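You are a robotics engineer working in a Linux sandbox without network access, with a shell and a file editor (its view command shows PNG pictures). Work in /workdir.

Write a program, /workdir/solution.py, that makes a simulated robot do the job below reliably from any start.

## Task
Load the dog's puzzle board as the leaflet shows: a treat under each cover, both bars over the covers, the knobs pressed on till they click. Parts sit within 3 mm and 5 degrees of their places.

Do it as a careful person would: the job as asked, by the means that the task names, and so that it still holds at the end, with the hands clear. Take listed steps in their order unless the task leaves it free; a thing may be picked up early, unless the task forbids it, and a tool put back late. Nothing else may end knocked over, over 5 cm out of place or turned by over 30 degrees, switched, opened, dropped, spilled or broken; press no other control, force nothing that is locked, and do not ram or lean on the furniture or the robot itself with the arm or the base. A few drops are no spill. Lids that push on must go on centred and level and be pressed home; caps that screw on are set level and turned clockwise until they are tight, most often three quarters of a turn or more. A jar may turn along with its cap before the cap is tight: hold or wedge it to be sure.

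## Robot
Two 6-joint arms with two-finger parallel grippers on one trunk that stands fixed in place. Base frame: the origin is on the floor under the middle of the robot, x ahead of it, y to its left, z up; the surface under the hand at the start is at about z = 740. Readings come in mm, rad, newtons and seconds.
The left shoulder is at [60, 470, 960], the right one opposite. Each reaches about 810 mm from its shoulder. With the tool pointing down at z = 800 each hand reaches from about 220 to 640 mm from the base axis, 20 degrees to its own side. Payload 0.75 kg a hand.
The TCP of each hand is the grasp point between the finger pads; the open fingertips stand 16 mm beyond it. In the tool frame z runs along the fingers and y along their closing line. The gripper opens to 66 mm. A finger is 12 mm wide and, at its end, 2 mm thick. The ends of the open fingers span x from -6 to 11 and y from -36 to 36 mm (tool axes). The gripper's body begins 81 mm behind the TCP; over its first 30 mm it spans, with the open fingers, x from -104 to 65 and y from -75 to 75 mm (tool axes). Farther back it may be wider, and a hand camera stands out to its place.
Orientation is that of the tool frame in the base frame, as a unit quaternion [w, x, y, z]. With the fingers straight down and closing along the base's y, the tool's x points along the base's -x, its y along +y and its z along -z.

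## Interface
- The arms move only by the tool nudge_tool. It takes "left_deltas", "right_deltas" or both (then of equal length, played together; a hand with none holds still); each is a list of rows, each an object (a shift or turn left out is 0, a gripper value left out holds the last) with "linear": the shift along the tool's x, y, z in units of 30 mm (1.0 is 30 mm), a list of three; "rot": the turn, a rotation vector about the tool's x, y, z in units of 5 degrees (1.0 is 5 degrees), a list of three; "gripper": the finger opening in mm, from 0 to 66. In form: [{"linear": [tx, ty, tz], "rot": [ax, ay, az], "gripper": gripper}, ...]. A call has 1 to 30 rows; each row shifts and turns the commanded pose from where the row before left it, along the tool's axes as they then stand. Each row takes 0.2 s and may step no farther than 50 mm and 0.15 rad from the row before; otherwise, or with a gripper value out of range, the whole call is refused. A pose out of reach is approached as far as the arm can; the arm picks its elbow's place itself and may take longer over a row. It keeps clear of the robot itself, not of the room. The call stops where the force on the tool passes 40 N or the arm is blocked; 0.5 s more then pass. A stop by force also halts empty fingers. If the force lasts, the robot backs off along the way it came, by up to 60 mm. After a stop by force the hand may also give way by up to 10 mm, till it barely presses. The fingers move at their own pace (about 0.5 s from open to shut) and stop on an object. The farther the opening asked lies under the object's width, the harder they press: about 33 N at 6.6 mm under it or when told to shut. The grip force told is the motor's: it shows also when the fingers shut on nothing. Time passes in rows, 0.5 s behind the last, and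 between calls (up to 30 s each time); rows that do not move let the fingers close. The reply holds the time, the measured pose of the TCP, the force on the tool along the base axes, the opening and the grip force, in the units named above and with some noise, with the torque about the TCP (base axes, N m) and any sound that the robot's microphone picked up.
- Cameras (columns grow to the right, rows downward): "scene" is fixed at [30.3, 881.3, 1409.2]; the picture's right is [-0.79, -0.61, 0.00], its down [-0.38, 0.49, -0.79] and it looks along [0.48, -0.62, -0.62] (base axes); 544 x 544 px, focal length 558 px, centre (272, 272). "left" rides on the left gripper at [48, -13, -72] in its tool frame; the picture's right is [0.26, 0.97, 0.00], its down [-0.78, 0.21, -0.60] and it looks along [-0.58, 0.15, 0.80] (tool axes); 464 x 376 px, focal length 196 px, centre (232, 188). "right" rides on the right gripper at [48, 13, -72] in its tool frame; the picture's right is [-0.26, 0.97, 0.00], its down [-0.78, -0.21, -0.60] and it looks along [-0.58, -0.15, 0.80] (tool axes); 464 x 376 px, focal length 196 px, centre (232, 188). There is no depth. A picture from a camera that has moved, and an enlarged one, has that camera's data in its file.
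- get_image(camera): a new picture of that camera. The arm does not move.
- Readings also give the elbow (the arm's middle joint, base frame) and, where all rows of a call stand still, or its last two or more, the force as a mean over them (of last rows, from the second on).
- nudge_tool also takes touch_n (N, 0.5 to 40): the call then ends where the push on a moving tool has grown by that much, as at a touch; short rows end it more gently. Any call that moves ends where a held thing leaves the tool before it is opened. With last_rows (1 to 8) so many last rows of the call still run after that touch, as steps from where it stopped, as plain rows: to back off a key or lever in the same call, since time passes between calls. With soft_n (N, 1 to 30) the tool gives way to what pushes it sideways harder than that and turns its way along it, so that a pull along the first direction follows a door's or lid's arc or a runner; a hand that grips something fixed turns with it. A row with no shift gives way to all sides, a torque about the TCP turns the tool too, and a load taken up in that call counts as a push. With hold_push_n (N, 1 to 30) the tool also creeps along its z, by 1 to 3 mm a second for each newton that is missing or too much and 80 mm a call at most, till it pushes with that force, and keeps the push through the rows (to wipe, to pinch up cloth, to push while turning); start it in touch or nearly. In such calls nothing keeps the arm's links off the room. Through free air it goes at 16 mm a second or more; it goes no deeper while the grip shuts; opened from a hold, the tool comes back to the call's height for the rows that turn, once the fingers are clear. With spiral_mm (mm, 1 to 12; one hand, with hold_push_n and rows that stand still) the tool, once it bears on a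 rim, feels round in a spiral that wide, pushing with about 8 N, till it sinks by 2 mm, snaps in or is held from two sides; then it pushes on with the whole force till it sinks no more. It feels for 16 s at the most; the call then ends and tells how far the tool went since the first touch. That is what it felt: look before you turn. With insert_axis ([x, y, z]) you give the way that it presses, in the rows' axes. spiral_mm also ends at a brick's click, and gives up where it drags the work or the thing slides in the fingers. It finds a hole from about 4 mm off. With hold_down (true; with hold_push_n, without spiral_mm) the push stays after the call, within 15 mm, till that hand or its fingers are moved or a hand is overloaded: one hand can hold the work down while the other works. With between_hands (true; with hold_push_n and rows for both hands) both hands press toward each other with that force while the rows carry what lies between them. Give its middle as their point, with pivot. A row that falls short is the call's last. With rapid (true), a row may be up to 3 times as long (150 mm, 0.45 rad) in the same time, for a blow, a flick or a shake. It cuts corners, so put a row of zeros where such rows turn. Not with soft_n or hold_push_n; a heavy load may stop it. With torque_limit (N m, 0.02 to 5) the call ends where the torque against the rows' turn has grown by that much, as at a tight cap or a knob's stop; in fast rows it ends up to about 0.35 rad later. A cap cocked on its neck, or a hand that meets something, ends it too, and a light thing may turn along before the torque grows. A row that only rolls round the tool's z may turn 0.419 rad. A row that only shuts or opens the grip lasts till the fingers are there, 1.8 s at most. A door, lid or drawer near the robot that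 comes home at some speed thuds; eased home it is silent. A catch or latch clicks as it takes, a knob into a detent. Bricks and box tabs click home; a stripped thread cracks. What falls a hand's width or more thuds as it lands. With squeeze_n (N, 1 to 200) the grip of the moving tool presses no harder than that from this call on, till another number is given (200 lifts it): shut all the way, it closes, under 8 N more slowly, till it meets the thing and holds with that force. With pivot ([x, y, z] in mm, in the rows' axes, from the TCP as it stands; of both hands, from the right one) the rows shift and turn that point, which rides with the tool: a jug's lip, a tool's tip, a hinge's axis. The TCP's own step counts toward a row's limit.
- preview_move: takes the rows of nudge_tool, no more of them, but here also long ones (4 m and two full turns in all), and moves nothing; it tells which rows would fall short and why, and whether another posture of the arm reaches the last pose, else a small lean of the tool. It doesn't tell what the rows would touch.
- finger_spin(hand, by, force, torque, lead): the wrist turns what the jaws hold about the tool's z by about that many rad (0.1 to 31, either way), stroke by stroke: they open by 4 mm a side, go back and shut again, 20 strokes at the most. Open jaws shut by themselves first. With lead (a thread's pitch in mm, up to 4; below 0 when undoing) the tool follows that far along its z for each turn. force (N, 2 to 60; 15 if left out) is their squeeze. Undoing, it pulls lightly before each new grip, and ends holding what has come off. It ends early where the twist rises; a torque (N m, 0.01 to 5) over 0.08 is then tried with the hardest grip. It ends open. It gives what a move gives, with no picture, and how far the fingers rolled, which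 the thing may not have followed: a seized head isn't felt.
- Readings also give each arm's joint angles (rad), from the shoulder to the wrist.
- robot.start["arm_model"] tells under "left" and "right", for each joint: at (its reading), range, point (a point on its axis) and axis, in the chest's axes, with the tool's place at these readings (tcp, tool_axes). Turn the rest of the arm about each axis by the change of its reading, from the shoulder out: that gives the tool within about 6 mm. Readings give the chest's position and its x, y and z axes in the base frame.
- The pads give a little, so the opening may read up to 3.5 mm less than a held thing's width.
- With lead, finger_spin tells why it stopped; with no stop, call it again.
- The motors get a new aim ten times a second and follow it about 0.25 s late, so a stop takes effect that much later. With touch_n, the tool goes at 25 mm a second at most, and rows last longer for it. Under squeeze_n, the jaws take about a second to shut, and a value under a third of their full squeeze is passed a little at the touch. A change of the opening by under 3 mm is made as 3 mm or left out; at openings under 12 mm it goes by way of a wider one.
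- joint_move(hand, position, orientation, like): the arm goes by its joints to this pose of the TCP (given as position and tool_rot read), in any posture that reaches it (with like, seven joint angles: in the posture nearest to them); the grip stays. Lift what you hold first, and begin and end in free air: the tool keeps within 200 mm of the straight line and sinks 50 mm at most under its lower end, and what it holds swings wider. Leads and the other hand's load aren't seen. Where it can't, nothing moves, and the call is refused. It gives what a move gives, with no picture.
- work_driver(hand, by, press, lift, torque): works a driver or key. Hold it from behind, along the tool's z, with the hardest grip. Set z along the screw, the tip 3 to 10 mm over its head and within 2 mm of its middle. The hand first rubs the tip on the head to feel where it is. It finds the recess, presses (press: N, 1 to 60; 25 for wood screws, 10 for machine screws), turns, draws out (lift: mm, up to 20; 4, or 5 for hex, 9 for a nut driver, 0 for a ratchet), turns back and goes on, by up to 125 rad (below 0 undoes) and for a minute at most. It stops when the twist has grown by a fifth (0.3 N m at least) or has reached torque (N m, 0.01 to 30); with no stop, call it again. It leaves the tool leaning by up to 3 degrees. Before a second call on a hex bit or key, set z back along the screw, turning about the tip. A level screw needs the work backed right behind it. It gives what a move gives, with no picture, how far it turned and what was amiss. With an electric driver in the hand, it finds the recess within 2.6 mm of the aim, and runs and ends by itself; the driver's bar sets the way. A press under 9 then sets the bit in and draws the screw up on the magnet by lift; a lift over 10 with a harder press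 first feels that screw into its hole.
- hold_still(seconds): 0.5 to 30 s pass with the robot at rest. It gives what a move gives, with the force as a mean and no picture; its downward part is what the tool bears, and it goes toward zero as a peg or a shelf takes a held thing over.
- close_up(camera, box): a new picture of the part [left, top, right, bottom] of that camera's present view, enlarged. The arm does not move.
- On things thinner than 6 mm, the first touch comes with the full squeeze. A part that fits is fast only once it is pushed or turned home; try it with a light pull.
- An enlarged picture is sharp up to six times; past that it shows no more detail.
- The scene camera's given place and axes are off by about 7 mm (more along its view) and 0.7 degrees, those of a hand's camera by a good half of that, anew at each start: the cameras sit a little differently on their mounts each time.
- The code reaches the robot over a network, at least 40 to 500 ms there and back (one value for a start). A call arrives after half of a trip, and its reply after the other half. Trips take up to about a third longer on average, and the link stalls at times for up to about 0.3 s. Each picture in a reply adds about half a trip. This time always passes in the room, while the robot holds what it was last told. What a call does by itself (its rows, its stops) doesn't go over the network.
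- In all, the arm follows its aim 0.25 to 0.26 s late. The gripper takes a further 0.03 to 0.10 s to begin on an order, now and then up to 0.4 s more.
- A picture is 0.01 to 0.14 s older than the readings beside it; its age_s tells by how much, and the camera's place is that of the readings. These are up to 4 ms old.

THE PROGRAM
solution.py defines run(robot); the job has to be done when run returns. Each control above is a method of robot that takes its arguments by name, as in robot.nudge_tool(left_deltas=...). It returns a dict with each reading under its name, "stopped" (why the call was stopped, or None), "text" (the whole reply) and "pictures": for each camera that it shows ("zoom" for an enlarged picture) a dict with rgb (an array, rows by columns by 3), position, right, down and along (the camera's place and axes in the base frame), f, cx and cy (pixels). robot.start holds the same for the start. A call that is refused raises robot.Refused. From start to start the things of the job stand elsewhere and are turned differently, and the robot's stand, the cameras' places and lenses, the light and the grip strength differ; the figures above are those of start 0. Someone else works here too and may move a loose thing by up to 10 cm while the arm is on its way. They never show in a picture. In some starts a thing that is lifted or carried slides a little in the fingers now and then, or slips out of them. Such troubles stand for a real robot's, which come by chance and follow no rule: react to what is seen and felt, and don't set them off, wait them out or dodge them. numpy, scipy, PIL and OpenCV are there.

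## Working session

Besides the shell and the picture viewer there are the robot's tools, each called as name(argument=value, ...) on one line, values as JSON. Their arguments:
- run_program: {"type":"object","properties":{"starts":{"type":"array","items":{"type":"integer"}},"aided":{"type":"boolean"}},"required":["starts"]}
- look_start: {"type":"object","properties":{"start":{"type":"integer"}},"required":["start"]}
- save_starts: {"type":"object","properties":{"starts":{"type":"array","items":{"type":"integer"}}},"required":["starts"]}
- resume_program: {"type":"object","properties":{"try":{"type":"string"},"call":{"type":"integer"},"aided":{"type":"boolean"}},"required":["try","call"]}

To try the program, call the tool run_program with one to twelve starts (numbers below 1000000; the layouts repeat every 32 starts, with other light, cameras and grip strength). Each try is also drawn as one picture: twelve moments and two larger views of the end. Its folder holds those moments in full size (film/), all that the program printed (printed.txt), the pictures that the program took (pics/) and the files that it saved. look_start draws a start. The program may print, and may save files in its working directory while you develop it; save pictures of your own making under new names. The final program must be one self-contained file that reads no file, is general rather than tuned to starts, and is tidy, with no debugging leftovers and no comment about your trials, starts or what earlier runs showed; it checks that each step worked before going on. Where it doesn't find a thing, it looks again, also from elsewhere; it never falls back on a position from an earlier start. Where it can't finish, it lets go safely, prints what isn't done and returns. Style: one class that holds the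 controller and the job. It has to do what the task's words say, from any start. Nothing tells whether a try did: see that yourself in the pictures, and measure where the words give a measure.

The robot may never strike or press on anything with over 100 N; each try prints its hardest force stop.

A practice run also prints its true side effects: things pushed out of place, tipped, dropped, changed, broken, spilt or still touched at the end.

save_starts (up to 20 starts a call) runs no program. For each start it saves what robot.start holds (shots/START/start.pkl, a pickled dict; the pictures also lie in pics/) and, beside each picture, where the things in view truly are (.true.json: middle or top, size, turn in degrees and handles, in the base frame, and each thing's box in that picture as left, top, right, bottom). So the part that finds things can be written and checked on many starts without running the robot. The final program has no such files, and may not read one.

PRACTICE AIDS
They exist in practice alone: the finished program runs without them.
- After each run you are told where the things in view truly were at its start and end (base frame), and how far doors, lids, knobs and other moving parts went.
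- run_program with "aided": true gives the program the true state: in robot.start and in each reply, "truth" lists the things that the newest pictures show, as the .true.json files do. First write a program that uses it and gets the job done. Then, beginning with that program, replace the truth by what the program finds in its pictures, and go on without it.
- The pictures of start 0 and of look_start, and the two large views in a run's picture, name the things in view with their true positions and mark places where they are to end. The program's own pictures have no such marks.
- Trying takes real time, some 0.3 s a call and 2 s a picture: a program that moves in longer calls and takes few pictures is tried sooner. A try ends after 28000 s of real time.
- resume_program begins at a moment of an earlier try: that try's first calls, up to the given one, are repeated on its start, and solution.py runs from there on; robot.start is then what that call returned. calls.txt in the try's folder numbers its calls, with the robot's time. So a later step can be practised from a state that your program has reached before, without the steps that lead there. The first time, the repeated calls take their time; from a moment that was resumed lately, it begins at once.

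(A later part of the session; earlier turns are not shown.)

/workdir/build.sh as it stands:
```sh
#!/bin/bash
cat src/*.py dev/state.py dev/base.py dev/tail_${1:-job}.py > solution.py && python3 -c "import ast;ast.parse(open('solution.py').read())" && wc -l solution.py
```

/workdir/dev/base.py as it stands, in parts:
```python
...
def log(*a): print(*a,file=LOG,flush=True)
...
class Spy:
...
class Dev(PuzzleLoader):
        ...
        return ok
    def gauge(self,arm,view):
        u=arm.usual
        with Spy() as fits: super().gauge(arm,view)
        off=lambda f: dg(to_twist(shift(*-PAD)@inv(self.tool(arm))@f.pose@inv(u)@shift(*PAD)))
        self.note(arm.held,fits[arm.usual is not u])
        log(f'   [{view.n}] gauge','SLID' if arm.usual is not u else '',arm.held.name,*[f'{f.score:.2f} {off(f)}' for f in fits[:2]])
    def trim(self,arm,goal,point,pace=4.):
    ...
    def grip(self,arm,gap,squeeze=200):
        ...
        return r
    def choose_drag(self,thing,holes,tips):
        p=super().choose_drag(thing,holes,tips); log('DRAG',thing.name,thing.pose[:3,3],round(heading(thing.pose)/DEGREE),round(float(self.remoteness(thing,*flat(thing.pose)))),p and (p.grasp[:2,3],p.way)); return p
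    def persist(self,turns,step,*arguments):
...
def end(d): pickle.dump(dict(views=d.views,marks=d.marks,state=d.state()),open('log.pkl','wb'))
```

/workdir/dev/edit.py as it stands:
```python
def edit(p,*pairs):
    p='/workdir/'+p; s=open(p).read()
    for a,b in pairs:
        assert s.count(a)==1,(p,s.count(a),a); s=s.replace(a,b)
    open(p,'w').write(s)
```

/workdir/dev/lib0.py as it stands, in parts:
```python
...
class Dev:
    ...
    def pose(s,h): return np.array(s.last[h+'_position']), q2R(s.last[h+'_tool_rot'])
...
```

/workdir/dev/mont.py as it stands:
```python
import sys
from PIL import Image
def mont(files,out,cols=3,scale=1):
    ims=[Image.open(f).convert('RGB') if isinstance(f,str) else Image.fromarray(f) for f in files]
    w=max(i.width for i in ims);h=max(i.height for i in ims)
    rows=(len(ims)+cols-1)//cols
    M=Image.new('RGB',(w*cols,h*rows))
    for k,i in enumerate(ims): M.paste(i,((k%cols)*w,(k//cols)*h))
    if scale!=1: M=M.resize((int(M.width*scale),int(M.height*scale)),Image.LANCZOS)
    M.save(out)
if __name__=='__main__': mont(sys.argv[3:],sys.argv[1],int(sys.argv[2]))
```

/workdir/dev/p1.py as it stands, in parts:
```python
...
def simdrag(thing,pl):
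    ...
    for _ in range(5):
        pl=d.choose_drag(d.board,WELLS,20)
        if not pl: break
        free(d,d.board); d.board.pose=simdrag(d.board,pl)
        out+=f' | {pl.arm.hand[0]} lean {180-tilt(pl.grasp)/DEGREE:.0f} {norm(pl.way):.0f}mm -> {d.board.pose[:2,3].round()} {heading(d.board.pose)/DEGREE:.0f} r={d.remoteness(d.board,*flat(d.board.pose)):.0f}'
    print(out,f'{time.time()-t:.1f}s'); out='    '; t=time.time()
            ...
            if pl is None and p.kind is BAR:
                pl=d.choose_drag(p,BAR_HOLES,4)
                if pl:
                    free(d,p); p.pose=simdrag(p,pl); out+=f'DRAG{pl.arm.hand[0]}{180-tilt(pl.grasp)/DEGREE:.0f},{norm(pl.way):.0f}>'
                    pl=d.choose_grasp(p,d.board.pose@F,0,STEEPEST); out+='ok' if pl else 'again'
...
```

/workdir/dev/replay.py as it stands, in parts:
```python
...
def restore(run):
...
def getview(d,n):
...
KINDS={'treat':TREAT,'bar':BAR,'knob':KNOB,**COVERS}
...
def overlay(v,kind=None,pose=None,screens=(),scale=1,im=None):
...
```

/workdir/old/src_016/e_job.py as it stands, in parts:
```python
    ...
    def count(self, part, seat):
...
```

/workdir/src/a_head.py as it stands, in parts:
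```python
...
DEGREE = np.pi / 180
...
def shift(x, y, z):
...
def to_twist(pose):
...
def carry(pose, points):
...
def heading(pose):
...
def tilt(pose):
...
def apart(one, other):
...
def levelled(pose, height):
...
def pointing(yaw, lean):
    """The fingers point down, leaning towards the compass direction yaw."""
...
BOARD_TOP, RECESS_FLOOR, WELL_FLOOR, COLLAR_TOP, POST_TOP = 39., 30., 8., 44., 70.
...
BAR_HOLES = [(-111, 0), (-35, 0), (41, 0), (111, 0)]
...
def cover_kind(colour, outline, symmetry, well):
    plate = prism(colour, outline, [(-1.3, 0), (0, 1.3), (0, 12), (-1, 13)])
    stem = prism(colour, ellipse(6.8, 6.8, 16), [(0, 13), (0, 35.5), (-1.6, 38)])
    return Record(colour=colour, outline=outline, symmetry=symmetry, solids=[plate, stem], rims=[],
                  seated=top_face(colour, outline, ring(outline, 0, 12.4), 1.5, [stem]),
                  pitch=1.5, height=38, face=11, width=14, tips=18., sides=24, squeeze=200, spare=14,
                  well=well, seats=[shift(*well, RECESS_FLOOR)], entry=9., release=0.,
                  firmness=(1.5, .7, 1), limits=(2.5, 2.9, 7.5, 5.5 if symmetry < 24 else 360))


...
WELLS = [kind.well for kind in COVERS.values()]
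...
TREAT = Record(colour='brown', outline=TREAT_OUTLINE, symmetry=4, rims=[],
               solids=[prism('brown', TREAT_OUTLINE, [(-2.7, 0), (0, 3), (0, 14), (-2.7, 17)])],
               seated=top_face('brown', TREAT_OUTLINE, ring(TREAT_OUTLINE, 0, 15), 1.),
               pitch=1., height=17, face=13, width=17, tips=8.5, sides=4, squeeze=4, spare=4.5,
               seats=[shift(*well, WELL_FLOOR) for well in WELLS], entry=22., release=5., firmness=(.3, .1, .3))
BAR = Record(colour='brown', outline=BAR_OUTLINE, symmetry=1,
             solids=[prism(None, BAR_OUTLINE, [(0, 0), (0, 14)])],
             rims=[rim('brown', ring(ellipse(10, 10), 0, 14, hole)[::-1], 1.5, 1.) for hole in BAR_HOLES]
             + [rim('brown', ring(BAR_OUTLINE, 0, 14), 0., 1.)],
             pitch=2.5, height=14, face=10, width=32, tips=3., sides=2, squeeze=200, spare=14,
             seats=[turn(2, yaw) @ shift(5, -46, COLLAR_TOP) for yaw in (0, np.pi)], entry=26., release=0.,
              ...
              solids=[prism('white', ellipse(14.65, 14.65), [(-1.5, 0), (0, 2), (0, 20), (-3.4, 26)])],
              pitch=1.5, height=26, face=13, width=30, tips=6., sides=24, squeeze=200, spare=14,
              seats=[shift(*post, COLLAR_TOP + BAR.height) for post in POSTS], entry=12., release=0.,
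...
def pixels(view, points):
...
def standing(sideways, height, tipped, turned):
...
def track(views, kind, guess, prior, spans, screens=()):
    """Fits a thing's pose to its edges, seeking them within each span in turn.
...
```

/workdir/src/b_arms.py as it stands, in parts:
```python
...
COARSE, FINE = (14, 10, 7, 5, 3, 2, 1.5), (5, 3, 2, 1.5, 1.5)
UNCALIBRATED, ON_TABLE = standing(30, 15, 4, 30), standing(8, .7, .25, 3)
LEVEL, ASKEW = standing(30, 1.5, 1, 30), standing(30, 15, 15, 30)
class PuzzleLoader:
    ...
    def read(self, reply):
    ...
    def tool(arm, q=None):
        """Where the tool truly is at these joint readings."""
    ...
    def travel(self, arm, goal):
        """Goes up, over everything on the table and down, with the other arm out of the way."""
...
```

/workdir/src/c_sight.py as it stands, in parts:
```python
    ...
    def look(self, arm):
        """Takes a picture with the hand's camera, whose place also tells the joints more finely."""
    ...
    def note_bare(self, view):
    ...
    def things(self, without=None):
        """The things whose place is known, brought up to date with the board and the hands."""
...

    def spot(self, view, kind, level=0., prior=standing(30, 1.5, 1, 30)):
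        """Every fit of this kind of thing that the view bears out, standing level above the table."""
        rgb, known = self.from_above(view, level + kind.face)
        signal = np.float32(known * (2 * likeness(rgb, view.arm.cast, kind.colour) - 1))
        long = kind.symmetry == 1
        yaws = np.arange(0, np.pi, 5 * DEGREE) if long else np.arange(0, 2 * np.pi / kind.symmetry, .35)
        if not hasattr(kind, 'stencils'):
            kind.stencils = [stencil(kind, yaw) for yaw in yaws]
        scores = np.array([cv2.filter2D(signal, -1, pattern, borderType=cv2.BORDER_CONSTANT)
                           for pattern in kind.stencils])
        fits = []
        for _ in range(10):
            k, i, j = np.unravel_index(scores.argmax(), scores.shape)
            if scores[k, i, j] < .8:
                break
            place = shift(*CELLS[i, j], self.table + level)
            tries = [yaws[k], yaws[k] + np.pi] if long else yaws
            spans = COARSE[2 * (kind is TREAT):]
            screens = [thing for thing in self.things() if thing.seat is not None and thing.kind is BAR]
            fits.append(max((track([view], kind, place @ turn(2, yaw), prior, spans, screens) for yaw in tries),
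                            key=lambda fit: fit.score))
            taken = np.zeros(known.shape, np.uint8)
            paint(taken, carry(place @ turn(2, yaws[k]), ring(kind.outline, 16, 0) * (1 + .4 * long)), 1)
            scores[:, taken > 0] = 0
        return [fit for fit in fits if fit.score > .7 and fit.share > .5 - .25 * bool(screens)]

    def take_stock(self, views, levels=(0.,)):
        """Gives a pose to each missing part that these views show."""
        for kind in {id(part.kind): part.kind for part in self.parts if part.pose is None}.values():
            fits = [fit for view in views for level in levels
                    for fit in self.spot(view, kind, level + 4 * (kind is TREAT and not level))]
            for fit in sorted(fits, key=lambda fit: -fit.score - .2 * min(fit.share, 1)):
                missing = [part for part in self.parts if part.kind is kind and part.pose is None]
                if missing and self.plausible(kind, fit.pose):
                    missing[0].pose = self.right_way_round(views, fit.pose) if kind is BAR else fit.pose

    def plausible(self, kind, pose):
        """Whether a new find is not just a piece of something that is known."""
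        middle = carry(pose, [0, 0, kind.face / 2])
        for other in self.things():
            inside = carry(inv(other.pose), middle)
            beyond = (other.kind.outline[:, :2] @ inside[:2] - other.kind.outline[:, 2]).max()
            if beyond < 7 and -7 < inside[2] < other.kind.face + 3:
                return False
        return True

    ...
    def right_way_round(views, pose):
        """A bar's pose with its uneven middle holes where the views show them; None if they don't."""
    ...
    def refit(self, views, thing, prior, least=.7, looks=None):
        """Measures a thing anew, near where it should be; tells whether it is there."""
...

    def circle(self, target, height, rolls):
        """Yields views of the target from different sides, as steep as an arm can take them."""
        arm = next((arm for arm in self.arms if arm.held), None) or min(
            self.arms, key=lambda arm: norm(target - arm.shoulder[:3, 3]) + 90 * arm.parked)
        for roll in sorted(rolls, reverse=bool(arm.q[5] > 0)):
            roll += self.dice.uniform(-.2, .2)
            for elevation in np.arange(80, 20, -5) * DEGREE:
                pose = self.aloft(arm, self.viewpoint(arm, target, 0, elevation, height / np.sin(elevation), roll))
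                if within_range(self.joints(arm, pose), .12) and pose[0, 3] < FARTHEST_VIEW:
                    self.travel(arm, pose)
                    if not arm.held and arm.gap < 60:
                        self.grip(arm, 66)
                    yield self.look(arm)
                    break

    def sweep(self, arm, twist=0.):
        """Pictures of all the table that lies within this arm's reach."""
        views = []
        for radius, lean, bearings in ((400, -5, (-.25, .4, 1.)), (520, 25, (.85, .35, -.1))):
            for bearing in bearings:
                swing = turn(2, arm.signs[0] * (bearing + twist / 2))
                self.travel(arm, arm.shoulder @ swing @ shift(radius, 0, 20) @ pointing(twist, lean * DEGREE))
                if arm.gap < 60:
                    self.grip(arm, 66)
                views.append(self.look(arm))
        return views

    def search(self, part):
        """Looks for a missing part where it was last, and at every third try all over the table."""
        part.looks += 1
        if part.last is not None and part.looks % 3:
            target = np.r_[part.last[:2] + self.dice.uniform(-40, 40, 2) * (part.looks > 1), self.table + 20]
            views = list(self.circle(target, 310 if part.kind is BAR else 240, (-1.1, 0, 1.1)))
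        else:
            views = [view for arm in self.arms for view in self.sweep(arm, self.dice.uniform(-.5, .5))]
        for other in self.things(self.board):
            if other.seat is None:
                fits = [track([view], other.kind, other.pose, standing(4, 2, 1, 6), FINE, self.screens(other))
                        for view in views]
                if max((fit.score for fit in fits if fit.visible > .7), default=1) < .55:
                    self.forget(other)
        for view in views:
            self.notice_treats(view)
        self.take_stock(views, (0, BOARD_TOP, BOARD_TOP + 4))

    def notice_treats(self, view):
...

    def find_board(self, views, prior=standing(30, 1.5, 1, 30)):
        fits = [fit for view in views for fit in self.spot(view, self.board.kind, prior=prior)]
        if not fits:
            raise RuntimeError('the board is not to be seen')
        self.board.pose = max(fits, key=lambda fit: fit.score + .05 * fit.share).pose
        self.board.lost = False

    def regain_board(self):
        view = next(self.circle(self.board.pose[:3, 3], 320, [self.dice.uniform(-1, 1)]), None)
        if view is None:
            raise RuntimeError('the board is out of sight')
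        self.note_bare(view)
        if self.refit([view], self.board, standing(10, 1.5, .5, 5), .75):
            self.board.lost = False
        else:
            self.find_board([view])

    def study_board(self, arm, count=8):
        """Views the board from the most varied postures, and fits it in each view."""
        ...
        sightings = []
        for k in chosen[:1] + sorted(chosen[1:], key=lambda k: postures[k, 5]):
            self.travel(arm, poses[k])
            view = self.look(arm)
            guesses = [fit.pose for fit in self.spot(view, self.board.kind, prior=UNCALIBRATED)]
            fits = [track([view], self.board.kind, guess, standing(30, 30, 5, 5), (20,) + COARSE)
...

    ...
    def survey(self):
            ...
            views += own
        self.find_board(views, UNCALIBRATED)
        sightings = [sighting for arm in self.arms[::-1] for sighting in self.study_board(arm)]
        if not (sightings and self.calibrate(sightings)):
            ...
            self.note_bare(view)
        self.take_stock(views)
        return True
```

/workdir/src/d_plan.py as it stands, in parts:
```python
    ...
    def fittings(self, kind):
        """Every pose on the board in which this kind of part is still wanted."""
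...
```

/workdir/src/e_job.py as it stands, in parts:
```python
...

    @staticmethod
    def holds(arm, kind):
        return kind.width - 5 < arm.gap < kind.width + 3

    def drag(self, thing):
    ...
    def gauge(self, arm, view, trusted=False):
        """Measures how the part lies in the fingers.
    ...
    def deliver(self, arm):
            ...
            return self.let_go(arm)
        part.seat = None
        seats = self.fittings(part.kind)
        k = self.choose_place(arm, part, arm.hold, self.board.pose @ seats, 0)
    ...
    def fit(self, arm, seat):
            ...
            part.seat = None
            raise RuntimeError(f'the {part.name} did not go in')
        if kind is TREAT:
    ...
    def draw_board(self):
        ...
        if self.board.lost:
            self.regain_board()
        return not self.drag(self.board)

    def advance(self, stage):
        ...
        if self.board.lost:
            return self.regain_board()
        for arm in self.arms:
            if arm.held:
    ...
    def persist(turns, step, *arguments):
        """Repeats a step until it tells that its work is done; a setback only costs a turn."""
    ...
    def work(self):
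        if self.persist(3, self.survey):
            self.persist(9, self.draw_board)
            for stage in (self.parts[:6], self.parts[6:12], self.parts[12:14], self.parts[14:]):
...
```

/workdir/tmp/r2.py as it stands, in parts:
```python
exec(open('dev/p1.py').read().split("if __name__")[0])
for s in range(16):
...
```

```bash
cd /workdir && python3 - <<'E'
exec(open('dev/edit.py').read())
edit('src/e_job.py',("""            part.seat = None
            raise RuntimeError(f'the {part.name} did not go in')""","""            raise RuntimeError(f'the {part.name} did not go in')"""))
edit('src/c_sight.py',
("prior=standing(30, 1.5, 1, 30)):\n        \"\"\"Every fit","prior=LEVEL):\n        \"\"\"Every fit"),
("""    def take_stock(self, views, levels=(0.,)):
        \"\"\"Gives a pose to each missing part that these views show.\"\"\"
        for kind in {id(part.kind): part.kind for part in self.parts if part.pose is None}.values():
            fits = [fit for view in views for level in levels
                    for fit in self.spot(view, kind, level + 4 * (kind is TREAT and not level))]
            for fit in sorted(fits, key=lambda fit: -fit.score - .2 * min(fit.share, 1)):
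                missing = [part for part in self.parts if part.kind is kind and part.pose is None]
                if missing and self.plausible(kind, fit.pose):
                    missing[0].pose = self.right_way_round(views, fit.pose) if kind is BAR else fit.pose
""","""    def sight(self, views, kind):
        \"\"\"Fits of this kind of part as it stands on the table, each from a single view.\"\"\"
        return [fit for view in views for fit in self.spot(view, kind, kind.floor)]

    def hunt(self, views, kind):
        \"\"\"Fits of this kind of part at any height and tilt, each borne out by all the views.\"\"\"
        fits, screens = [], self.things()
        rough = [fit for view in views for level in (kind.floor, 22, 44, 66)
                 for fit in self.spot(view, kind, level, ASKEW, .55) if self.plausible(kind, fit.pose)]
        for guess in sorted(rough, key=lambda fit: -fit.score):
            if not any(apart(guess.pose, fit.pose) < 8 and fit.score > .85 for fit in fits):
                askew = track(views, kind, guess.pose, ASKEW, COARSE[2 * (kind is TREAT):], screens)
                level = track(views, kind, levelled(askew.pose, self.table + kind.floor), LEVEL, COARSE[2:], screens)
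                fits.append(askew if askew.score > level.score + .06 else level)
        return [fit for fit in fits if fit.score > .7 and fit.share > .9]

    def take_stock(self, views, finder):
        \"\"\"Gives a pose to each missing part that the finder makes out in these views.\"\"\"
        for kind in {id(part.kind): part.kind for part in self.parts if part.pose is None}.values():
            for fit in sorted(finder(views, kind), key=lambda fit: -fit.score - .2 * min(fit.share, 1)):
                part = next((part for part in self.parts if part.kind is kind and part.pose is None), None)
                if part and self.plausible(kind, fit.pose):
                    part.seat = next((seat for seat in self.fittings(kind) if norm(
                        to_twist(inv(self.board.pose @ seat) @ fit.pose) / ([5] * 3 + [.2] * 3)) < 1.4), None)
                    part.pose = self.right_way_round(views, fit.pose) if kind is BAR else fit.pose
"""),
("def spot(self, view, kind, level=0., prior=LEVEL):","def spot(self, view, kind, level=0., prior=LEVEL, least=.7):"),
("if fit.score > .7 and fit.share > .5 - .25 * bool(screens)]","if fit.score > least and fit.share > .5 - .25 * bool(screens)]"),
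("-7 < inside[2] < other.kind.face + 3:","-7 < inside[2] < min(other.kind.face + 3, RECESS_FLOOR - 3):"),
("""    @staticmethod
    def forget(part):
        part.last, part.pose, part.seat, part.looks = part.pose[:3, 3], None, None, 0
""","""    def forget(self, thing):
        if thing is self.board:
            thing.lost = True
        else:
            thing.last, thing.pose, thing.seat, thing.looks = thing.pose[:3, 3], None, None, 0
"""),
("""                    self.travel(arm, pose)
                    if not arm.held and arm.gap < 60:
                        self.grip(arm, 66)
                    yield self.look(arm)
                    break
""","""                    yield self.look_from(arm, pose)
                    break
"""),
("""    def circle(self""","""    def look_from(self, arm, pose):
        self.travel(arm, pose)
        if not arm.held and arm.gap < 60:
            self.grip(arm, 66)
        return self.look(arm)

    def circle(self"""),
("""                self.travel(arm, arm.shoulder @ swing @ shift(radius, 0, 20) @ pointing(twist, lean * DEGREE))
                if arm.gap < 60:
                    self.grip(arm, 66)
                views.append(self.look(arm))
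""","""                pose = arm.shoulder @ swing @ shift(radius, 0, 20) @ pointing(twist, lean * DEGREE)
                views.append(self.look_from(arm, pose))
"""),
("        self.take_stock(views, (0, BOARD_TOP, BOARD_TOP + 4))\n","        self.take_stock(views, self.hunt)\n"),
("    def find_board(self, views, prior=standing(30, 1.5, 1, 30)):","    def find_board(self, views, prior=LEVEL):"),
("""        view = next(self.circle(self.board.pose[:3, 3], 320, [self.dice.uniform(-1, 1)]), None)
        if view is None:
            raise RuntimeError('the board is out of sight')
        self.note_bare(view)
        if self.refit([view], self.board, standing(10, 1.5, .5, 5), .75):
            self.board.lost = False
        else:
            self.find_board([view])
""","""        \"\"\"Looks for the board where it should be, and failing that all over the table.\"\"\"
        for view in self.circle(self.board.pose[:3, 3], 320, [self.dice.uniform(-1, 1)]):
            self.note_bare(view)
            if self.refit([view], self.board, standing(10, 1.5, .5, 5), .75) or self.find_board([view]):
                self.board.lost = False
                return
        self.board.lost = not self.find_board([view for arm in self.arms for view in self.sweep(arm)])
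"""),
("""        if not fits:
            raise RuntimeError('the board is not to be seen')
        self.board.pose = max(fits, key=lambda fit: fit.score + .05 * fit.share).pose
        self.board.lost = False
""","""        if fits:
            self.board.pose = max(fits, key=lambda fit: fit.score + .05 * fit.share).pose
        return bool(fits)
"""),
("""        self.find_board(views, UNCALIBRATED)
""","""        if not self.find_board(views, UNCALIBRATED):
            raise RuntimeError('the board is not to be seen')
"""),
("""            self.travel(arm, poses[k])
            view = self.look(arm)
""","""            view = self.look_from(arm, poses[k])
"""),
("        self.take_stock(views)\n","        self.take_stock(views, self.sight)\n"))
edit('src/a_head.py',
("pitch=1.5, height=38, face=11,","pitch=1.5, height=38, face=11, floor=0,"),
("pitch=1., height=17, face=13,","pitch=1., height=17, face=13, floor=4,"),
("pitch=2.5, height=14, face=10,","pitch=2.5, height=14, face=10, floor=0,"),
("pitch=1.5, height=26, face=13,","pitch=1.5, height=26, face=13, floor=0,"))
edit('src/e_job.py',("""            self.regain_board()
        return not self.drag""","""            return self.regain_board()
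        return not self.drag"""),("self.persist(9, self.draw_board)","self.persist(14, self.draw_board)"))
edit('dev/base.py',
("""    def gauge(self,arm,view):
        u=arm.usual
        with Spy() as fits: super().gauge(arm,view)""","""    def gauge(self,arm,view,**k):
        u=arm.hold
        with Spy() as fits: super().gauge(arm,view,**k)
        slid=np.allclose(self.tool(arm)@arm.hold,fits[1].pose)"""),
("fits[arm.usual is not u])","fits[slid])"),("'SLID' if arm.usual is not u else ''","'SLID' if slid else ''"),
("""    def choose_drag(self,thing,holes,tips):
        p=super().choose_drag(thing,holes,tips);""","""    def choose_drag(self,thing):
        p=super().choose_drag(thing);"""),
("p and (p.grasp[:2,3],p.way)","p and (p.path[0][:2,3],p.path[-1][:2,3]-p.path[0][:2,3],p.end[:2,3],round(heading(p.end)/DEGREE))"))
s=open('dev/p1.py').read()
s=s.replace("d.choose_drag(d.board,WELLS,20)","d.choose_drag(d.board)").replace("d.choose_drag(p,BAR_HOLES,4)","d.choose_drag(p)").replace("simdrag(d.board,pl)","pl.end").replace("simdrag(p,pl)","pl.end").replace("tilt(pl.grasp)/DEGREE:.0f} {norm(pl.way):.0f}","tilt(pl.path[0])/DEGREE:.0f} {apart(pl.path[0],pl.path[-1]):.0f}").replace("tilt(pl.grasp)/DEGREE:.0f},{norm(pl.way):.0f}","tilt(pl.path[0])/DEGREE:.0f},{apart(pl.path[0],pl.path[-1]):.0f}")
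open('dev/p1.py','w').write(s)
E
python3 dev/p1.py
```

```text
0 board [469. 145.] -33 r=228 | l lean 8 87mm -> [410. 146.] -43 r=188 | l lean 8 278mm -> [288.  30.] -89 r=49 0.8s
     tre:r0(0) tre:r0(0) tre:r0(0) tre:r5(0) tre:r15(2) tre:r20(2) rou:l10(1) squ:Sl40>l0(0) tri:l15(1) pen:l0(0) ova:l0(0) hex:l15(1) bar:r20(2) bar:r5(0) kno:l0(0) kno:? 0.6s
1 board [465.  49.] -27 r=145 | l lean 0 149mm -> [357.  24.] -9 r=53 0.6s
     tre:r0(0) tre:r0(0) tre:r5(0) tre:r15(1) tre:r20(3) tre:r25(8) rou:l5(0) squ:Sl35>l5(0) tri:l10(1) pen:l0(0) ova:l0(0) hex:l10(2) bar:r0(0) bar:SDRAGr20,62>ok kno:l20(3) kno:? 0.7s
2 board [527. -41.] 4 r=209 | r lean 8 157mm -> [398. -49.] -10 r=100 | r lean 10 108mm -> [342.   8.] 1 r=44 0.7s
     tre:r0(0) tre:r0(0) tre:r5(0) tre:r10(0) tre:r15(2) tre:r25(6) rou:l0(0) squ:l5(0) tri:Sl40>l15(1) pen:l0(0) ova:l10(1) hex:l5(0) bar:r15(1) bar:S!!!NONE kno:l0(0) kno:? 0.6s
3 board [540.  58.] -90 r=231 | l lean 8 127mm -> [445. 114.] -89 r=191 | l lean 0 169mm -> [321.  52.] -74 r=68 0.6s
     tre:r0(0) tre:r0(0) tre:r10(1) tre:r10(1) tre:r25(3) tre:r30(6) rou:l5(0) squ:l0(0) tri:l0(0) pen:l5(0) ova:l0(0) hex:l15(1) bar:r5(0) bar:Sr0>r20(4) kno:Sl35>l0(0) kno:? 0.7s
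4 board [398. -10.] 107 r=94 | r lean 0 149mm -> [288.  12.] 90 r=41 0.7s
     tre:r0(0) tre:r0(0) tre:r0(0) tre:r0(0) tre:r10(1) tre:r15(2) rou:l20(2) squ:l5(0) tri:l5(0) pen:l10(0) ova:Sl40>l0(0) hex:l0(0) bar:SDRAGr13,82>ok bar:r0(0) kno:l0(0) kno:? 0.8s
5 board [451. -32.] -76 r=138 | r lean 0 189mm -> [305.  -4.] -97 r=45 0.4s
     tre:r0(0) tre:r5(0) tre:r5(0) tre:r15(1) tre:r20(2) tre:r20(4) rou:l10(1) squ:l0(0) tri:l0(0) pen:l5(0) ova:l10(0) hex:l25(3) bar:r5(0) bar:r0(0) kno:l30(4) kno:? 0.1s
6 board [554.  65.] -99 r=250 | l lean 8 48mm -> [535.  46.] -95 r=220 | l lean 0 179mm -> [428.  35.] -67 r=115 0.1s
     tre:r5(0) tre:r15(1) tre:r20(2) tre:r25(4) tre:r30(5) tre:? rou:l0(0) squ:l0(0) tri:l15(1) pen:l0(0) ova:l25(3) hex:l30(6) bar:r0(4) bar:Sr5>l5(1) kno:l0(0) kno:l30(4) 0.3s
7 board [465. -26.] 0 r=139 | r lean 13 137mm -> [357.  12.] -9 r=51 0.3s
     tre:r5(0) tre:r0(0) tre:r10(1) tre:r10(1) tre:r20(2) tre:r25(4) rou:l0(0) squ:l5(0) tri:l25(3) pen:l0(0) ova:l15(1) hex:l10(1) bar:r5(1) bar:r20(7) kno:l0(0) kno:? 0.2s
8 board [373.  99.] 90 r=137 | r lean 8 87mm -> [327. 106.] 78 r=126 | l lean 0 58mm -> [314.  71.] 81 r=90 | l lean 0 97mm -> [288.  -0.] 88 r=40 0.4s
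     tre:r0(0) tre:r0(0) tre:r0(0) tre:r0(0) tre:r10(1) tre:r15(1) rou:l20(3) squ:l10(0) tri:l25(5) pen:l5(0) ova:l30(8) hex:l0(0) bar:r15(1) bar:r10(1) kno:l25(3) kno:? 0.1s
9 board [514. -34.] 10 r=192 | r lean 8 198mm -> [357.   2.] -11 r=52 0.5s
     tre:r0(0) tre:r0(0) tre:r0(0) tre:r10(1) tre:r15(1) tre:r25(4) rou:l0(0) squ:l30(8) tri:l15(2) pen:l0(0) ova:l0(0) hex:l20(2) bar:r0(0) bar:r15(3) kno:l30(5) kno:? 0.2s
10 board [464.  16.] -161 r=137 | r lean 8 147mm -> [347.  11.] -176 r=47 0.6s
     tre:r0(0) tre:r0(0) tre:r5(0) tre:r10(0) tre:r15(2) tre:Sr15>l5(0) rou:l5(0) squ:l0(0) tri:l5(0) pen:l15(2) ova:l20(3) hex:l0(0) bar:r5(0) bar:r10(3) kno:l10(1) kno:? 0.3s
11 board [534.   5.] 171 r=209 | l lean 10 167mm -> [396.  17.] -174 r=79 | r lean 0 78mm -> [343.  -1.] -179 r=44 0.6s
     tre:r0(0) tre:r5(0) tre:r0(0) tre:r5(0) tre:r15(1) tre:r25(5) rou:l10(0) squ:l0(0) tri:l25(4) pen:l30(7) ova:l5(1) hex:l0(0) bar:r5(0) bar:r10(1) kno:l0(0) kno:? 0.2s
12 board [495.  70.] -100 r=195 | l lean 13 166mm -> [355.  58.] -86 r=93 | l lean 0 98mm -> [289.  16.] -90 r=43 1.0s
     tre:r0(0) tre:r0(0) tre:r0(0) tre:r0(0) tre:r15(1) tre:r15(2) rou:Sl50>l0(0) squ:l5(0) tri:l0(0) pen:l0(0) ova:l5(0) hex:l20(2) bar:r15(1) bar:r0(0) kno:l20(2) kno:? 0.5s
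13 board [489.  40.] -164 r=169 | r lean 2 178mm -> [345.  14.] -179 r=46 0.5s
     tre:r0(0) tre:r5(0) tre:r0(0) tre:r10(1) tre:r15(2) tre:r25(10) rou:Sl45>l5(0) squ:l20(3) tri:l0(0) pen:l15(1) ova:l10(0) hex:l0(0) bar:r5(0) bar:r15(3) kno:l15(2) kno:? 0.4s
14 board [489.  38.] 10 r=167 | r lean 13 176mm -> [346. -10.] -4 r=48 0.8s
     tre:r0(0) tre:r0(0) tre:r0(0) tre:r5(0) tre:r15(1) tre:r20(3) rou:l5(0) squ:Sl35>l10(1) tri:l20(3) pen:l0(0) ova:l15(1) hex:l10(1) bar:r20(3) bar:r10(2) kno:l0(0) kno:? 0.5s
15 board [461.  -1.] -170 r=131 | r lean 0 149mm -> [349.   4.] 174 r=47 0.4s
     tre:r0(0) tre:r0(0) tre:r0(0) tre:r10(0) tre:r15(1) tre:r25(4) rou:l10(1) squ:l0(0) tri:l0(0) pen:l15(1) ova:l5(0) hex:Sl45>l0(0) bar:r0(0) bar:r15(3) kno:l15(2) kno:? 0.5s
```

```bash
cd /workdir && cat > dev/s1.py <<'E'
exec(open('dev/replay.py').read())
import re,time
np.set_printoptions(precision=1,floatmode='fixed')
# usage: s1.py RUN... : replays every search
for run in sys.argv[1:]:
    run,_,only=run.partition(':')
    d,L=restore(run); txt=open(f'runs/{run}/log.txt').read(); marks=[m[0] for m in L['marks']]; seen=[]
    for n,name in re.findall(r'\[(\d+)\] SEARCH (\w+(?: cover)?)',txt):
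        n=int(n); 
        if only and str(n) not in only.split(','): continue
        if not only and seen.count(name)>=3: continue
        seen.append(name); end=min([m for m in marks if m>n]+[9999]); ns=[k for k in d.V if n<k<=end]
        views=[getview(d,k) for k in ns]; before=[p.pose is None for p in d.parts]; t=time.time()
        d.take_stock(views,d.hunt)
        print(run,n,name,len(views),'views',f'{time.time()-t:.1f}s')
        T=views[0].truth or []; 
        for p,b in zip(d.parts,before):
            if b and p.pose is not None:
                c=carry(p.pose,[0,0,p.kind.height/2]); tr=min((t for v in views for t in v.truth or [] if p.name in t['name']),key=lambda t:norm(c-t['centre']),default=None)
                print('    found',p.name,c,f'yaw {heading(p.pose)/DEGREE:.0f} tilt {tilt(p.pose)/DEGREE:.0f} seat {p.seat is not None}','| true',tr and (tr['centre'],tr['yaw'],tr['tilt']))
            elif b: print('    missing',p.name)
E
python3 dev/s1.py 021_start0 021_start1 021_start2 021_start4
```

```text
021_start0 312 treat 3 views 4.4s
    found treat [ 471.1 -431.7  750.2] yaw -20 tilt 0 seat False | true ([471.0, -433.0, 748.0], 70.0, 0)
021_start0 319 square cover 3 views 3.9s
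    found square cover [769.4 437.2 758.2] yaw 49 tilt 1 seat False | true ([771.0, 435.0, 759.0], 139.0, 0)
    missing hexagon cover
021_start0 327 hexagon cover 3 views 1.9s
    found hexagon cover [500.0 641.1 759.4] yaw 10 tilt 0 seat False | true ([504.0, 640.0, 759.0], -110.0, 0)
021_start0 366 pentagon cover 3 views 2.8s
    found pentagon cover [369.1 350.6 760.4] yaw 23 tilt 14 seat False | true ([372.0, 350.0, 759.0], 167.0, 0)
021_start0 373 oval cover 3 views 3.7s
    found oval cover [346.7 434.3 757.0] yaw 75 tilt 0 seat False | true ([349.0, 434.0, 759.0], -105.0, 0)
021_start0 585 square cover 3 views 2.7s
    found square cover [427.6 246.7 759.6] yaw 27 tilt 0 seat False | true ([429.0, 246.0, 759.0], -154.0, 0)
021_start1 106 treat 3 views 7.5s
    found treat [466.9 -27.0 783.8] yaw 44 tilt 15 seat False | true ([254.0, -5.0, 757.0], -5.0, 0)
021_start1 113 oval cover 3 views 6.6s
    missing oval cover
    found knob [708.1 413.9 752.3] yaw 11 tilt 0 seat False | true ([710.0, 416.0, 753.0], 1.0, 0)
021_start1 238 treat 3 views 11.0s
    found treat [243.0 -81.6 751.3] yaw -3 tilt 0 seat False | true ([247.0, -80.0, 748.0], -6.0, 0)
021_start1 245 triangle cover 3 views 5.8s
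    found triangle cover [470.7 268.3 758.7] yaw 21 tilt 0 seat False | true ([480.0, 269.0, 759.0], -99.0, 0)
    missing oval cover
021_start1 544 bar 3 views 7.8s
    found bar [ 473.7 -155.9  746.8] yaw -7 tilt 0 seat False | true ([478.0, -154.0, 747.0], -7.0, 0)
021_start1 574 bar 3 views 8.6s
    found bar [ 427.1 -165.2  747.1] yaw -12 tilt 1 seat False | true ([431.0, -163.0, 747.0], -12.0, 0)
021_start1 595 bar 3 views 8.8s
    found bar [ 451.3 -125.0  746.7] yaw -13 tilt 0 seat False | true None
021_start2 268 treat 3 views 11.5s
    found treat [814.9 -28.1 748.4] yaw 58 tilt 26 seat False | true ([404.0, -27.0, 757.0], -10.0, 0)
021_start2 496 triangle cover 3 views 3.2s
    found triangle cover [382.8 223.8 760.5] yaw 121 tilt 0 seat False | true ([385.0, 223.0, 759.0], -119.0, 0)
021_start2 565 bar 3 views 9.7s
    found bar [365.4 -27.1 790.8] yaw -10 tilt 0 seat True | true ([363.0, -23.0, 790.0], -10.0, 0)
021_start2 571 bar 3 views 12.0s
    found bar [364.2 -24.6 790.4] yaw -11 tilt 3 seat True | true ([363.0, -23.0, 790.0], -10.0, 0)
021_start2 582 bar 12 views 44.8s
    found bar [365.4 -27.1 790.8] yaw -10 tilt 0 seat True | true ([363.0, -23.0, 790.0], -10.0, 0)
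    missing bar
021_start4 442 oval cover 3 views 5.0s
    missing oval cover
021_start4 552 oval cover 3 views 4.4s
    missing oval cover
021_start4 619 bar 3 views 9.9s
    found bar [638.0 -85.7 749.4] yaw -108 tilt 1 seat False | true ([639.0, -83.0, 747.0], -108.0, 0)
021_start4 631 bar 3 views 8.4s
    found bar [638.0 -85.8 749.5] yaw -108 tilt 1 seat False | true ([639.0, -83.0, 747.0], -108.0, 0)
021_start4 641 bar 3 views 7.9s
    found bar [638.2 -85.9 749.2] yaw -108 tilt 1 seat False | true ([639.0, -83.0, 747.0], -108.0, 0)
```

```bash
cd /workdir && cat > dev/s2.py <<'E'
exec(open('dev/replay.py').read())
np.set_printoptions(precision=1,floatmode='fixed')
ims=[]
for a in sys.argv[1:]:
    run,n,name=a.split(':'); n=int(n); d,L=restore(run); marks=[m[0] for m in L['marks']]
    end=min([m for m in marks if m>n]+[9999]); views=[getview(d,k) for k in d.V if n<k<=end]; K=next(k for nm,k in KINDS.items() if name in nm)
    import builtins; log=[]; old=track
    def spy(v,k,g,p,s,sc=()):
        f=old(v,k,g,p,s,sc); log.append((len(v),f)); return f
    track=spy; fits=d.hunt(views,K); track=old
    print(a); 
    for m,f in log:
        if m>1 and f.score>.5: print('   ',f.pose[:3,3]-[0,0,d.table],f'tilt {tilt(f.pose)/DEGREE:.0f} score {f.score:.2f} share {f.share:.2f} vis {f.visible:.2f}',d.plausible(K,f.pose))
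    f=max([f for m,f in log if m>1 and d.plausible(K,f.pose)] or [f for m,f in log] or [None],key=lambda f:f and f.score)
    for v in views[:3]:
        if f is None: ims.append(v.raw); continue
        im=overlay(v,K,f.pose,d.things(),3); c=np.int32(pixels(v,carry(f.pose,[0,0,8]))*3); c=np.clip(c,180,np.array(im.shape[1::-1])-180); ims.append(im[c[1]-180:c[1]+180,c[0]-180:c[0]+180])
mont(ims,'tmp/a.png',6)
E
python3 dev/s2.py 021_start1:106:treat 021_start2:268:treat 021_start0:366:penta 021_start4:442:oval
```

```text
021_start1:106:treat
    [ 401.1 -354.2   11.5] tilt 8 score 1.00 share 1.40 vis 1.40 False
    [ 407.0 -366.3    4.2] tilt 0 score 1.00 share 1.42 vis 1.42 False
    [ 389.5 -385.2   21.0] tilt 15 score 1.00 share 0.66 vis 0.66 True
    [ 405.7 -413.7    4.2] tilt 0 score 1.00 share 0.68 vis 0.68 False
    [ 396.1 -344.4   17.4] tilt 15 score 1.00 share 1.39 vis 1.39 True
    [ 407.0 -366.3    4.3] tilt 0 score 1.00 share 1.42 vis 1.42 False
    [ 372.4 -344.2   46.1] tilt 5 score 1.00 share 0.61 vis 0.61 True
    [ 392.2 -336.6   22.1] tilt 19 score 0.99 share 1.35 vis 1.37 True
    [ 406.9 -366.3    4.3] tilt 0 score 1.00 share 1.42 vis 1.42 False
    [ 351.7 -310.6   65.6] tilt 18 score 0.97 share 0.53 vis 0.55 True
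    [250.0  -9.5  10.8] tilt 11 score 0.84 share 1.84 vis 2.18 False
    [250.1  -9.2   9.7] tilt 12 score 0.80 share 1.85 vis 2.32 False
    [247.7  -8.6  10.7] tilt 14 score 0.90 share 2.24 vis 2.48 False
    [ 584.1 -160.2    7.1] tilt 8 score 0.60 share 1.27 vis 2.13 True
    [ 589.5 -161.6    3.5] tilt 0 score 0.72 share 1.26 vis 1.76 False
    [537.5 -37.0   3.9] tilt 0 score 0.57 share 0.42 vis 0.74 True
    [ 593.2 -163.0    1.6] tilt 5 score 0.75 share 1.32 vis 1.76 False
    [ 589.7 -161.6    3.4] tilt 0 score 0.72 share 1.26 vis 1.76 False
    [465.7 -28.8  35.6] tilt 15 score 0.93 share 1.15 vis 1.23 True
    [ 600.1 -165.2   -2.2] tilt 8 score 0.81 share 1.31 vis 1.61 False
    [ 589.6 -161.6    3.4] tilt 0 score 0.72 share 1.27 vis 1.76 False
    [531.6 -37.2   3.9] tilt 0 score 1.00 share 0.21 vis 0.21 True
    [457.6 -27.4  42.8] tilt 13 score 0.65 share 1.18 vis 1.81 True
    [245.4  80.7  32.9] tilt 33 score 0.66 share 1.84 vis 2.81 True
    [455.9 -23.4  45.0] tilt 10 score 0.61 share 1.05 vis 1.71 True
    [244.9  76.9  38.2] tilt 44 score 0.65 share 1.79 vis 2.77 True
    [283.7 -86.8 126.5] tilt 22 score 0.58 share 1.02 vis 1.76 True
    [284.2 -86.9 125.5] tilt 21 score 0.59 share 1.05 vis 1.79 True
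    [285.7 -86.9 123.5] tilt 22 score 0.54 share 0.97 vis 1.81 True
    [283.2 -86.8 126.5] tilt 22 score 0.57 share 1.00 vis 1.76 True
    [306.9 -89.1 127.8] tilt 21 score 0.63 share 0.85 vis 1.35 True
    [ 332.7 -117.3   35.9] tilt 32 score 0.55 share 0.76 vis 1.37 True
021_start2:268:treat
    [ 387.2 -199.5    0.9] tilt 3 score 0.95 share 3.85 vis 4.06 True
    [ 386.8 -199.0    2.1] tilt 0 score 0.97 share 3.94 vis 4.06 True
    [811.2 -27.2  -0.2] tilt 26 score 1.00 share 1.34 vis 1.34 True
    [805.2 -31.6   3.9] tilt 0 score 0.81 share 1.16 vis 1.44 True
    [793.6 -34.2   8.7] tilt 27 score 0.99 share 1.32 vis 1.34 True
    [804.9 -31.5   3.9] tilt 0 score 0.84 share 1.19 vis 1.42 True
    [792.7 -34.4  10.0] tilt 23 score 0.99 share 1.32 vis 1.34 True
    [805.2 -31.5   3.9] tilt 0 score 0.85 share 1.21 vis 1.42 True
    [468.6 -55.2  39.1] tilt 26 score 0.75 share 2.53 vis 3.39 True
    [467.1 -52.9  40.4] tilt 26 score 0.62 share 2.21 vis 3.56 True
    [470.5 -57.6  39.7] tilt 33 score 0.73 share 2.53 vis 3.47 True
    [468.0 -55.7  40.1] tilt 24 score 0.77 share 2.58 vis 3.37 True
    [260.5  96.2  23.3] tilt 16 score 0.72 share 0.21 vis 0.29 True
    [466.7 -54.2  40.9] tilt 31 score 0.60 share 2.23 vis 3.71 True
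    [471.2 -57.2  39.5] tilt 29 score 0.76 share 2.66 vis 3.50 True
    [470.4 -57.6  39.8] tilt 31 score 0.74 share 2.52 vis 3.42 True
    [470.4 -57.4  39.7] tilt 31 score 0.73 share 2.53 vis 3.47 True
    [810.9   6.9   1.4] tilt 22 score 0.82 share 1.11 vis 1.35 True
    [807.3   4.4   4.1] tilt 0 score 0.72 share 1.02 vis 1.42 True
    [759.1 -17.3  29.2] tilt 18 score 0.75 share 1.02 vis 1.35 True
    [ 647.7 -248.8   72.6] tilt 20 score 0.80 share 1.08 vis 1.35 True
    [ 657.8 -253.0   66.7] tilt 15 score 0.79 share 1.08 vis 1.37 True
    [ 651.3 -250.2   70.6] tilt 18 score 0.79 share 1.08 vis 1.37 True
    [269.0  67.7  40.3] tilt 9 score 0.92 share 0.53 vis 0.58 True
    [ 661.7 -254.3   64.6] tilt 13 score 0.78 share 1.08 vis 1.39 True
    [274.9  65.1  48.3] tilt 38 score 0.79 share 1.15 vis 1.45 True
    [ 610.0 -355.4   90.9] tilt 33 score 0.73 share 1.37 vis 1.89 True
    [ 671.0 -257.3   59.3] tilt 12 score 0.79 share 1.08 vis 1.37 True
    [ 489.4 -211.8   -0.5] tilt 21 score 0.57 share 1.95 vis 3.44 False
    [594.7 -59.9 117.4] tilt 27 score 0.62 share 0.90 vis 1.45 True
    [674.9  -9.1  69.6] tilt 19 score 0.58 share 0.89 vis 1.53 True
    [718.3 -35.3  50.3] tilt 17 score 0.52 share 0.77 vis 1.48 True
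    [ 633.1 -366.1   76.6] tilt 26 score 0.65 share 1.26 vis 1.94 True
021_start0:366:penta
    [371.9 353.2   1.8] tilt 14 score 0.86 share 2.41 vis 2.81 True
    [370.5 353.4  -0.5] tilt 0 score 0.80 share 2.38 vis 2.96 True
    [371.8 353.1   1.7] tilt 13 score 0.87 share 2.45 vis 2.82 True
    [370.5 353.4  -0.5] tilt 0 score 0.82 share 2.41 vis 2.96 True
    [371.8 353.1   1.8] tilt 13 score 0.86 share 2.43 vis 2.82 True
    [370.5 353.4  -0.5] tilt 0 score 0.81 share 2.40 vis 2.96 True
    [371.9 353.1   1.8] tilt 13 score 0.86 share 2.42 vis 2.82 True
    [370.5 353.4  -0.5] tilt 0 score 0.82 share 2.44 vis 2.96 True
    [370.9 354.7   1.3] tilt 14 score 0.90 share 2.64 vis 2.93 True
    [370.5 353.4  -0.5] tilt 0 score 0.81 share 2.40 vis 2.96 True
021_start4:442:oval
    [479.4 501.1  -3.5] tilt 9 score 0.67 share 2.27 vis 3.39 True
    [478.0 501.5  -1.9] tilt 0 score 0.66 share 2.23 vis 3.39 True
    [478.7 500.9  -3.3] tilt 6 score 0.67 share 2.27 vis 3.39 True
    [478.0 501.6  -1.9] tilt 0 score 0.66 share 2.22 vis 3.39 True
    [478.3 500.8  -3.3] tilt 6 score 0.67 share 2.28 vis 3.39 True
    [478.0 501.5  -1.9] tilt 0 score 0.66 share 2.23 vis 3.39 True
    [476.9 501.8  -1.7] tilt 15 score 0.66 share 2.22 vis 3.39 True
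    [478.0 501.5  -1.9] tilt 0 score 0.66 share 2.24 vis 3.39 True
    [478.7 500.5  -3.0] tilt 9 score 0.66 share 2.24 vis 3.39 True
    [478.0 501.5  -1.9] tilt 0 score 0.66 share 2.23 vis 3.39 True
    [478.5 500.9  -3.2] tilt 6 score 0.66 share 2.25 vis 3.39 True
    [478.0 501.5  -1.9] tilt 0 score 0.66 share 2.22 vis 3.39 True
    [478.4 501.1  -3.3] tilt 4 score 0.66 share 2.16 vis 3.26 True
    [478.0 501.5  -1.9] tilt 0 score 0.66 share 2.23 vis 3.39 True
    [478.6 500.4  -3.3] tilt 9 score 0.67 share 2.18 vis 3.26 True
    [478.0 501.5  -1.9] tilt 0 score 0.66 share 2.23 vis 3.39 True
```

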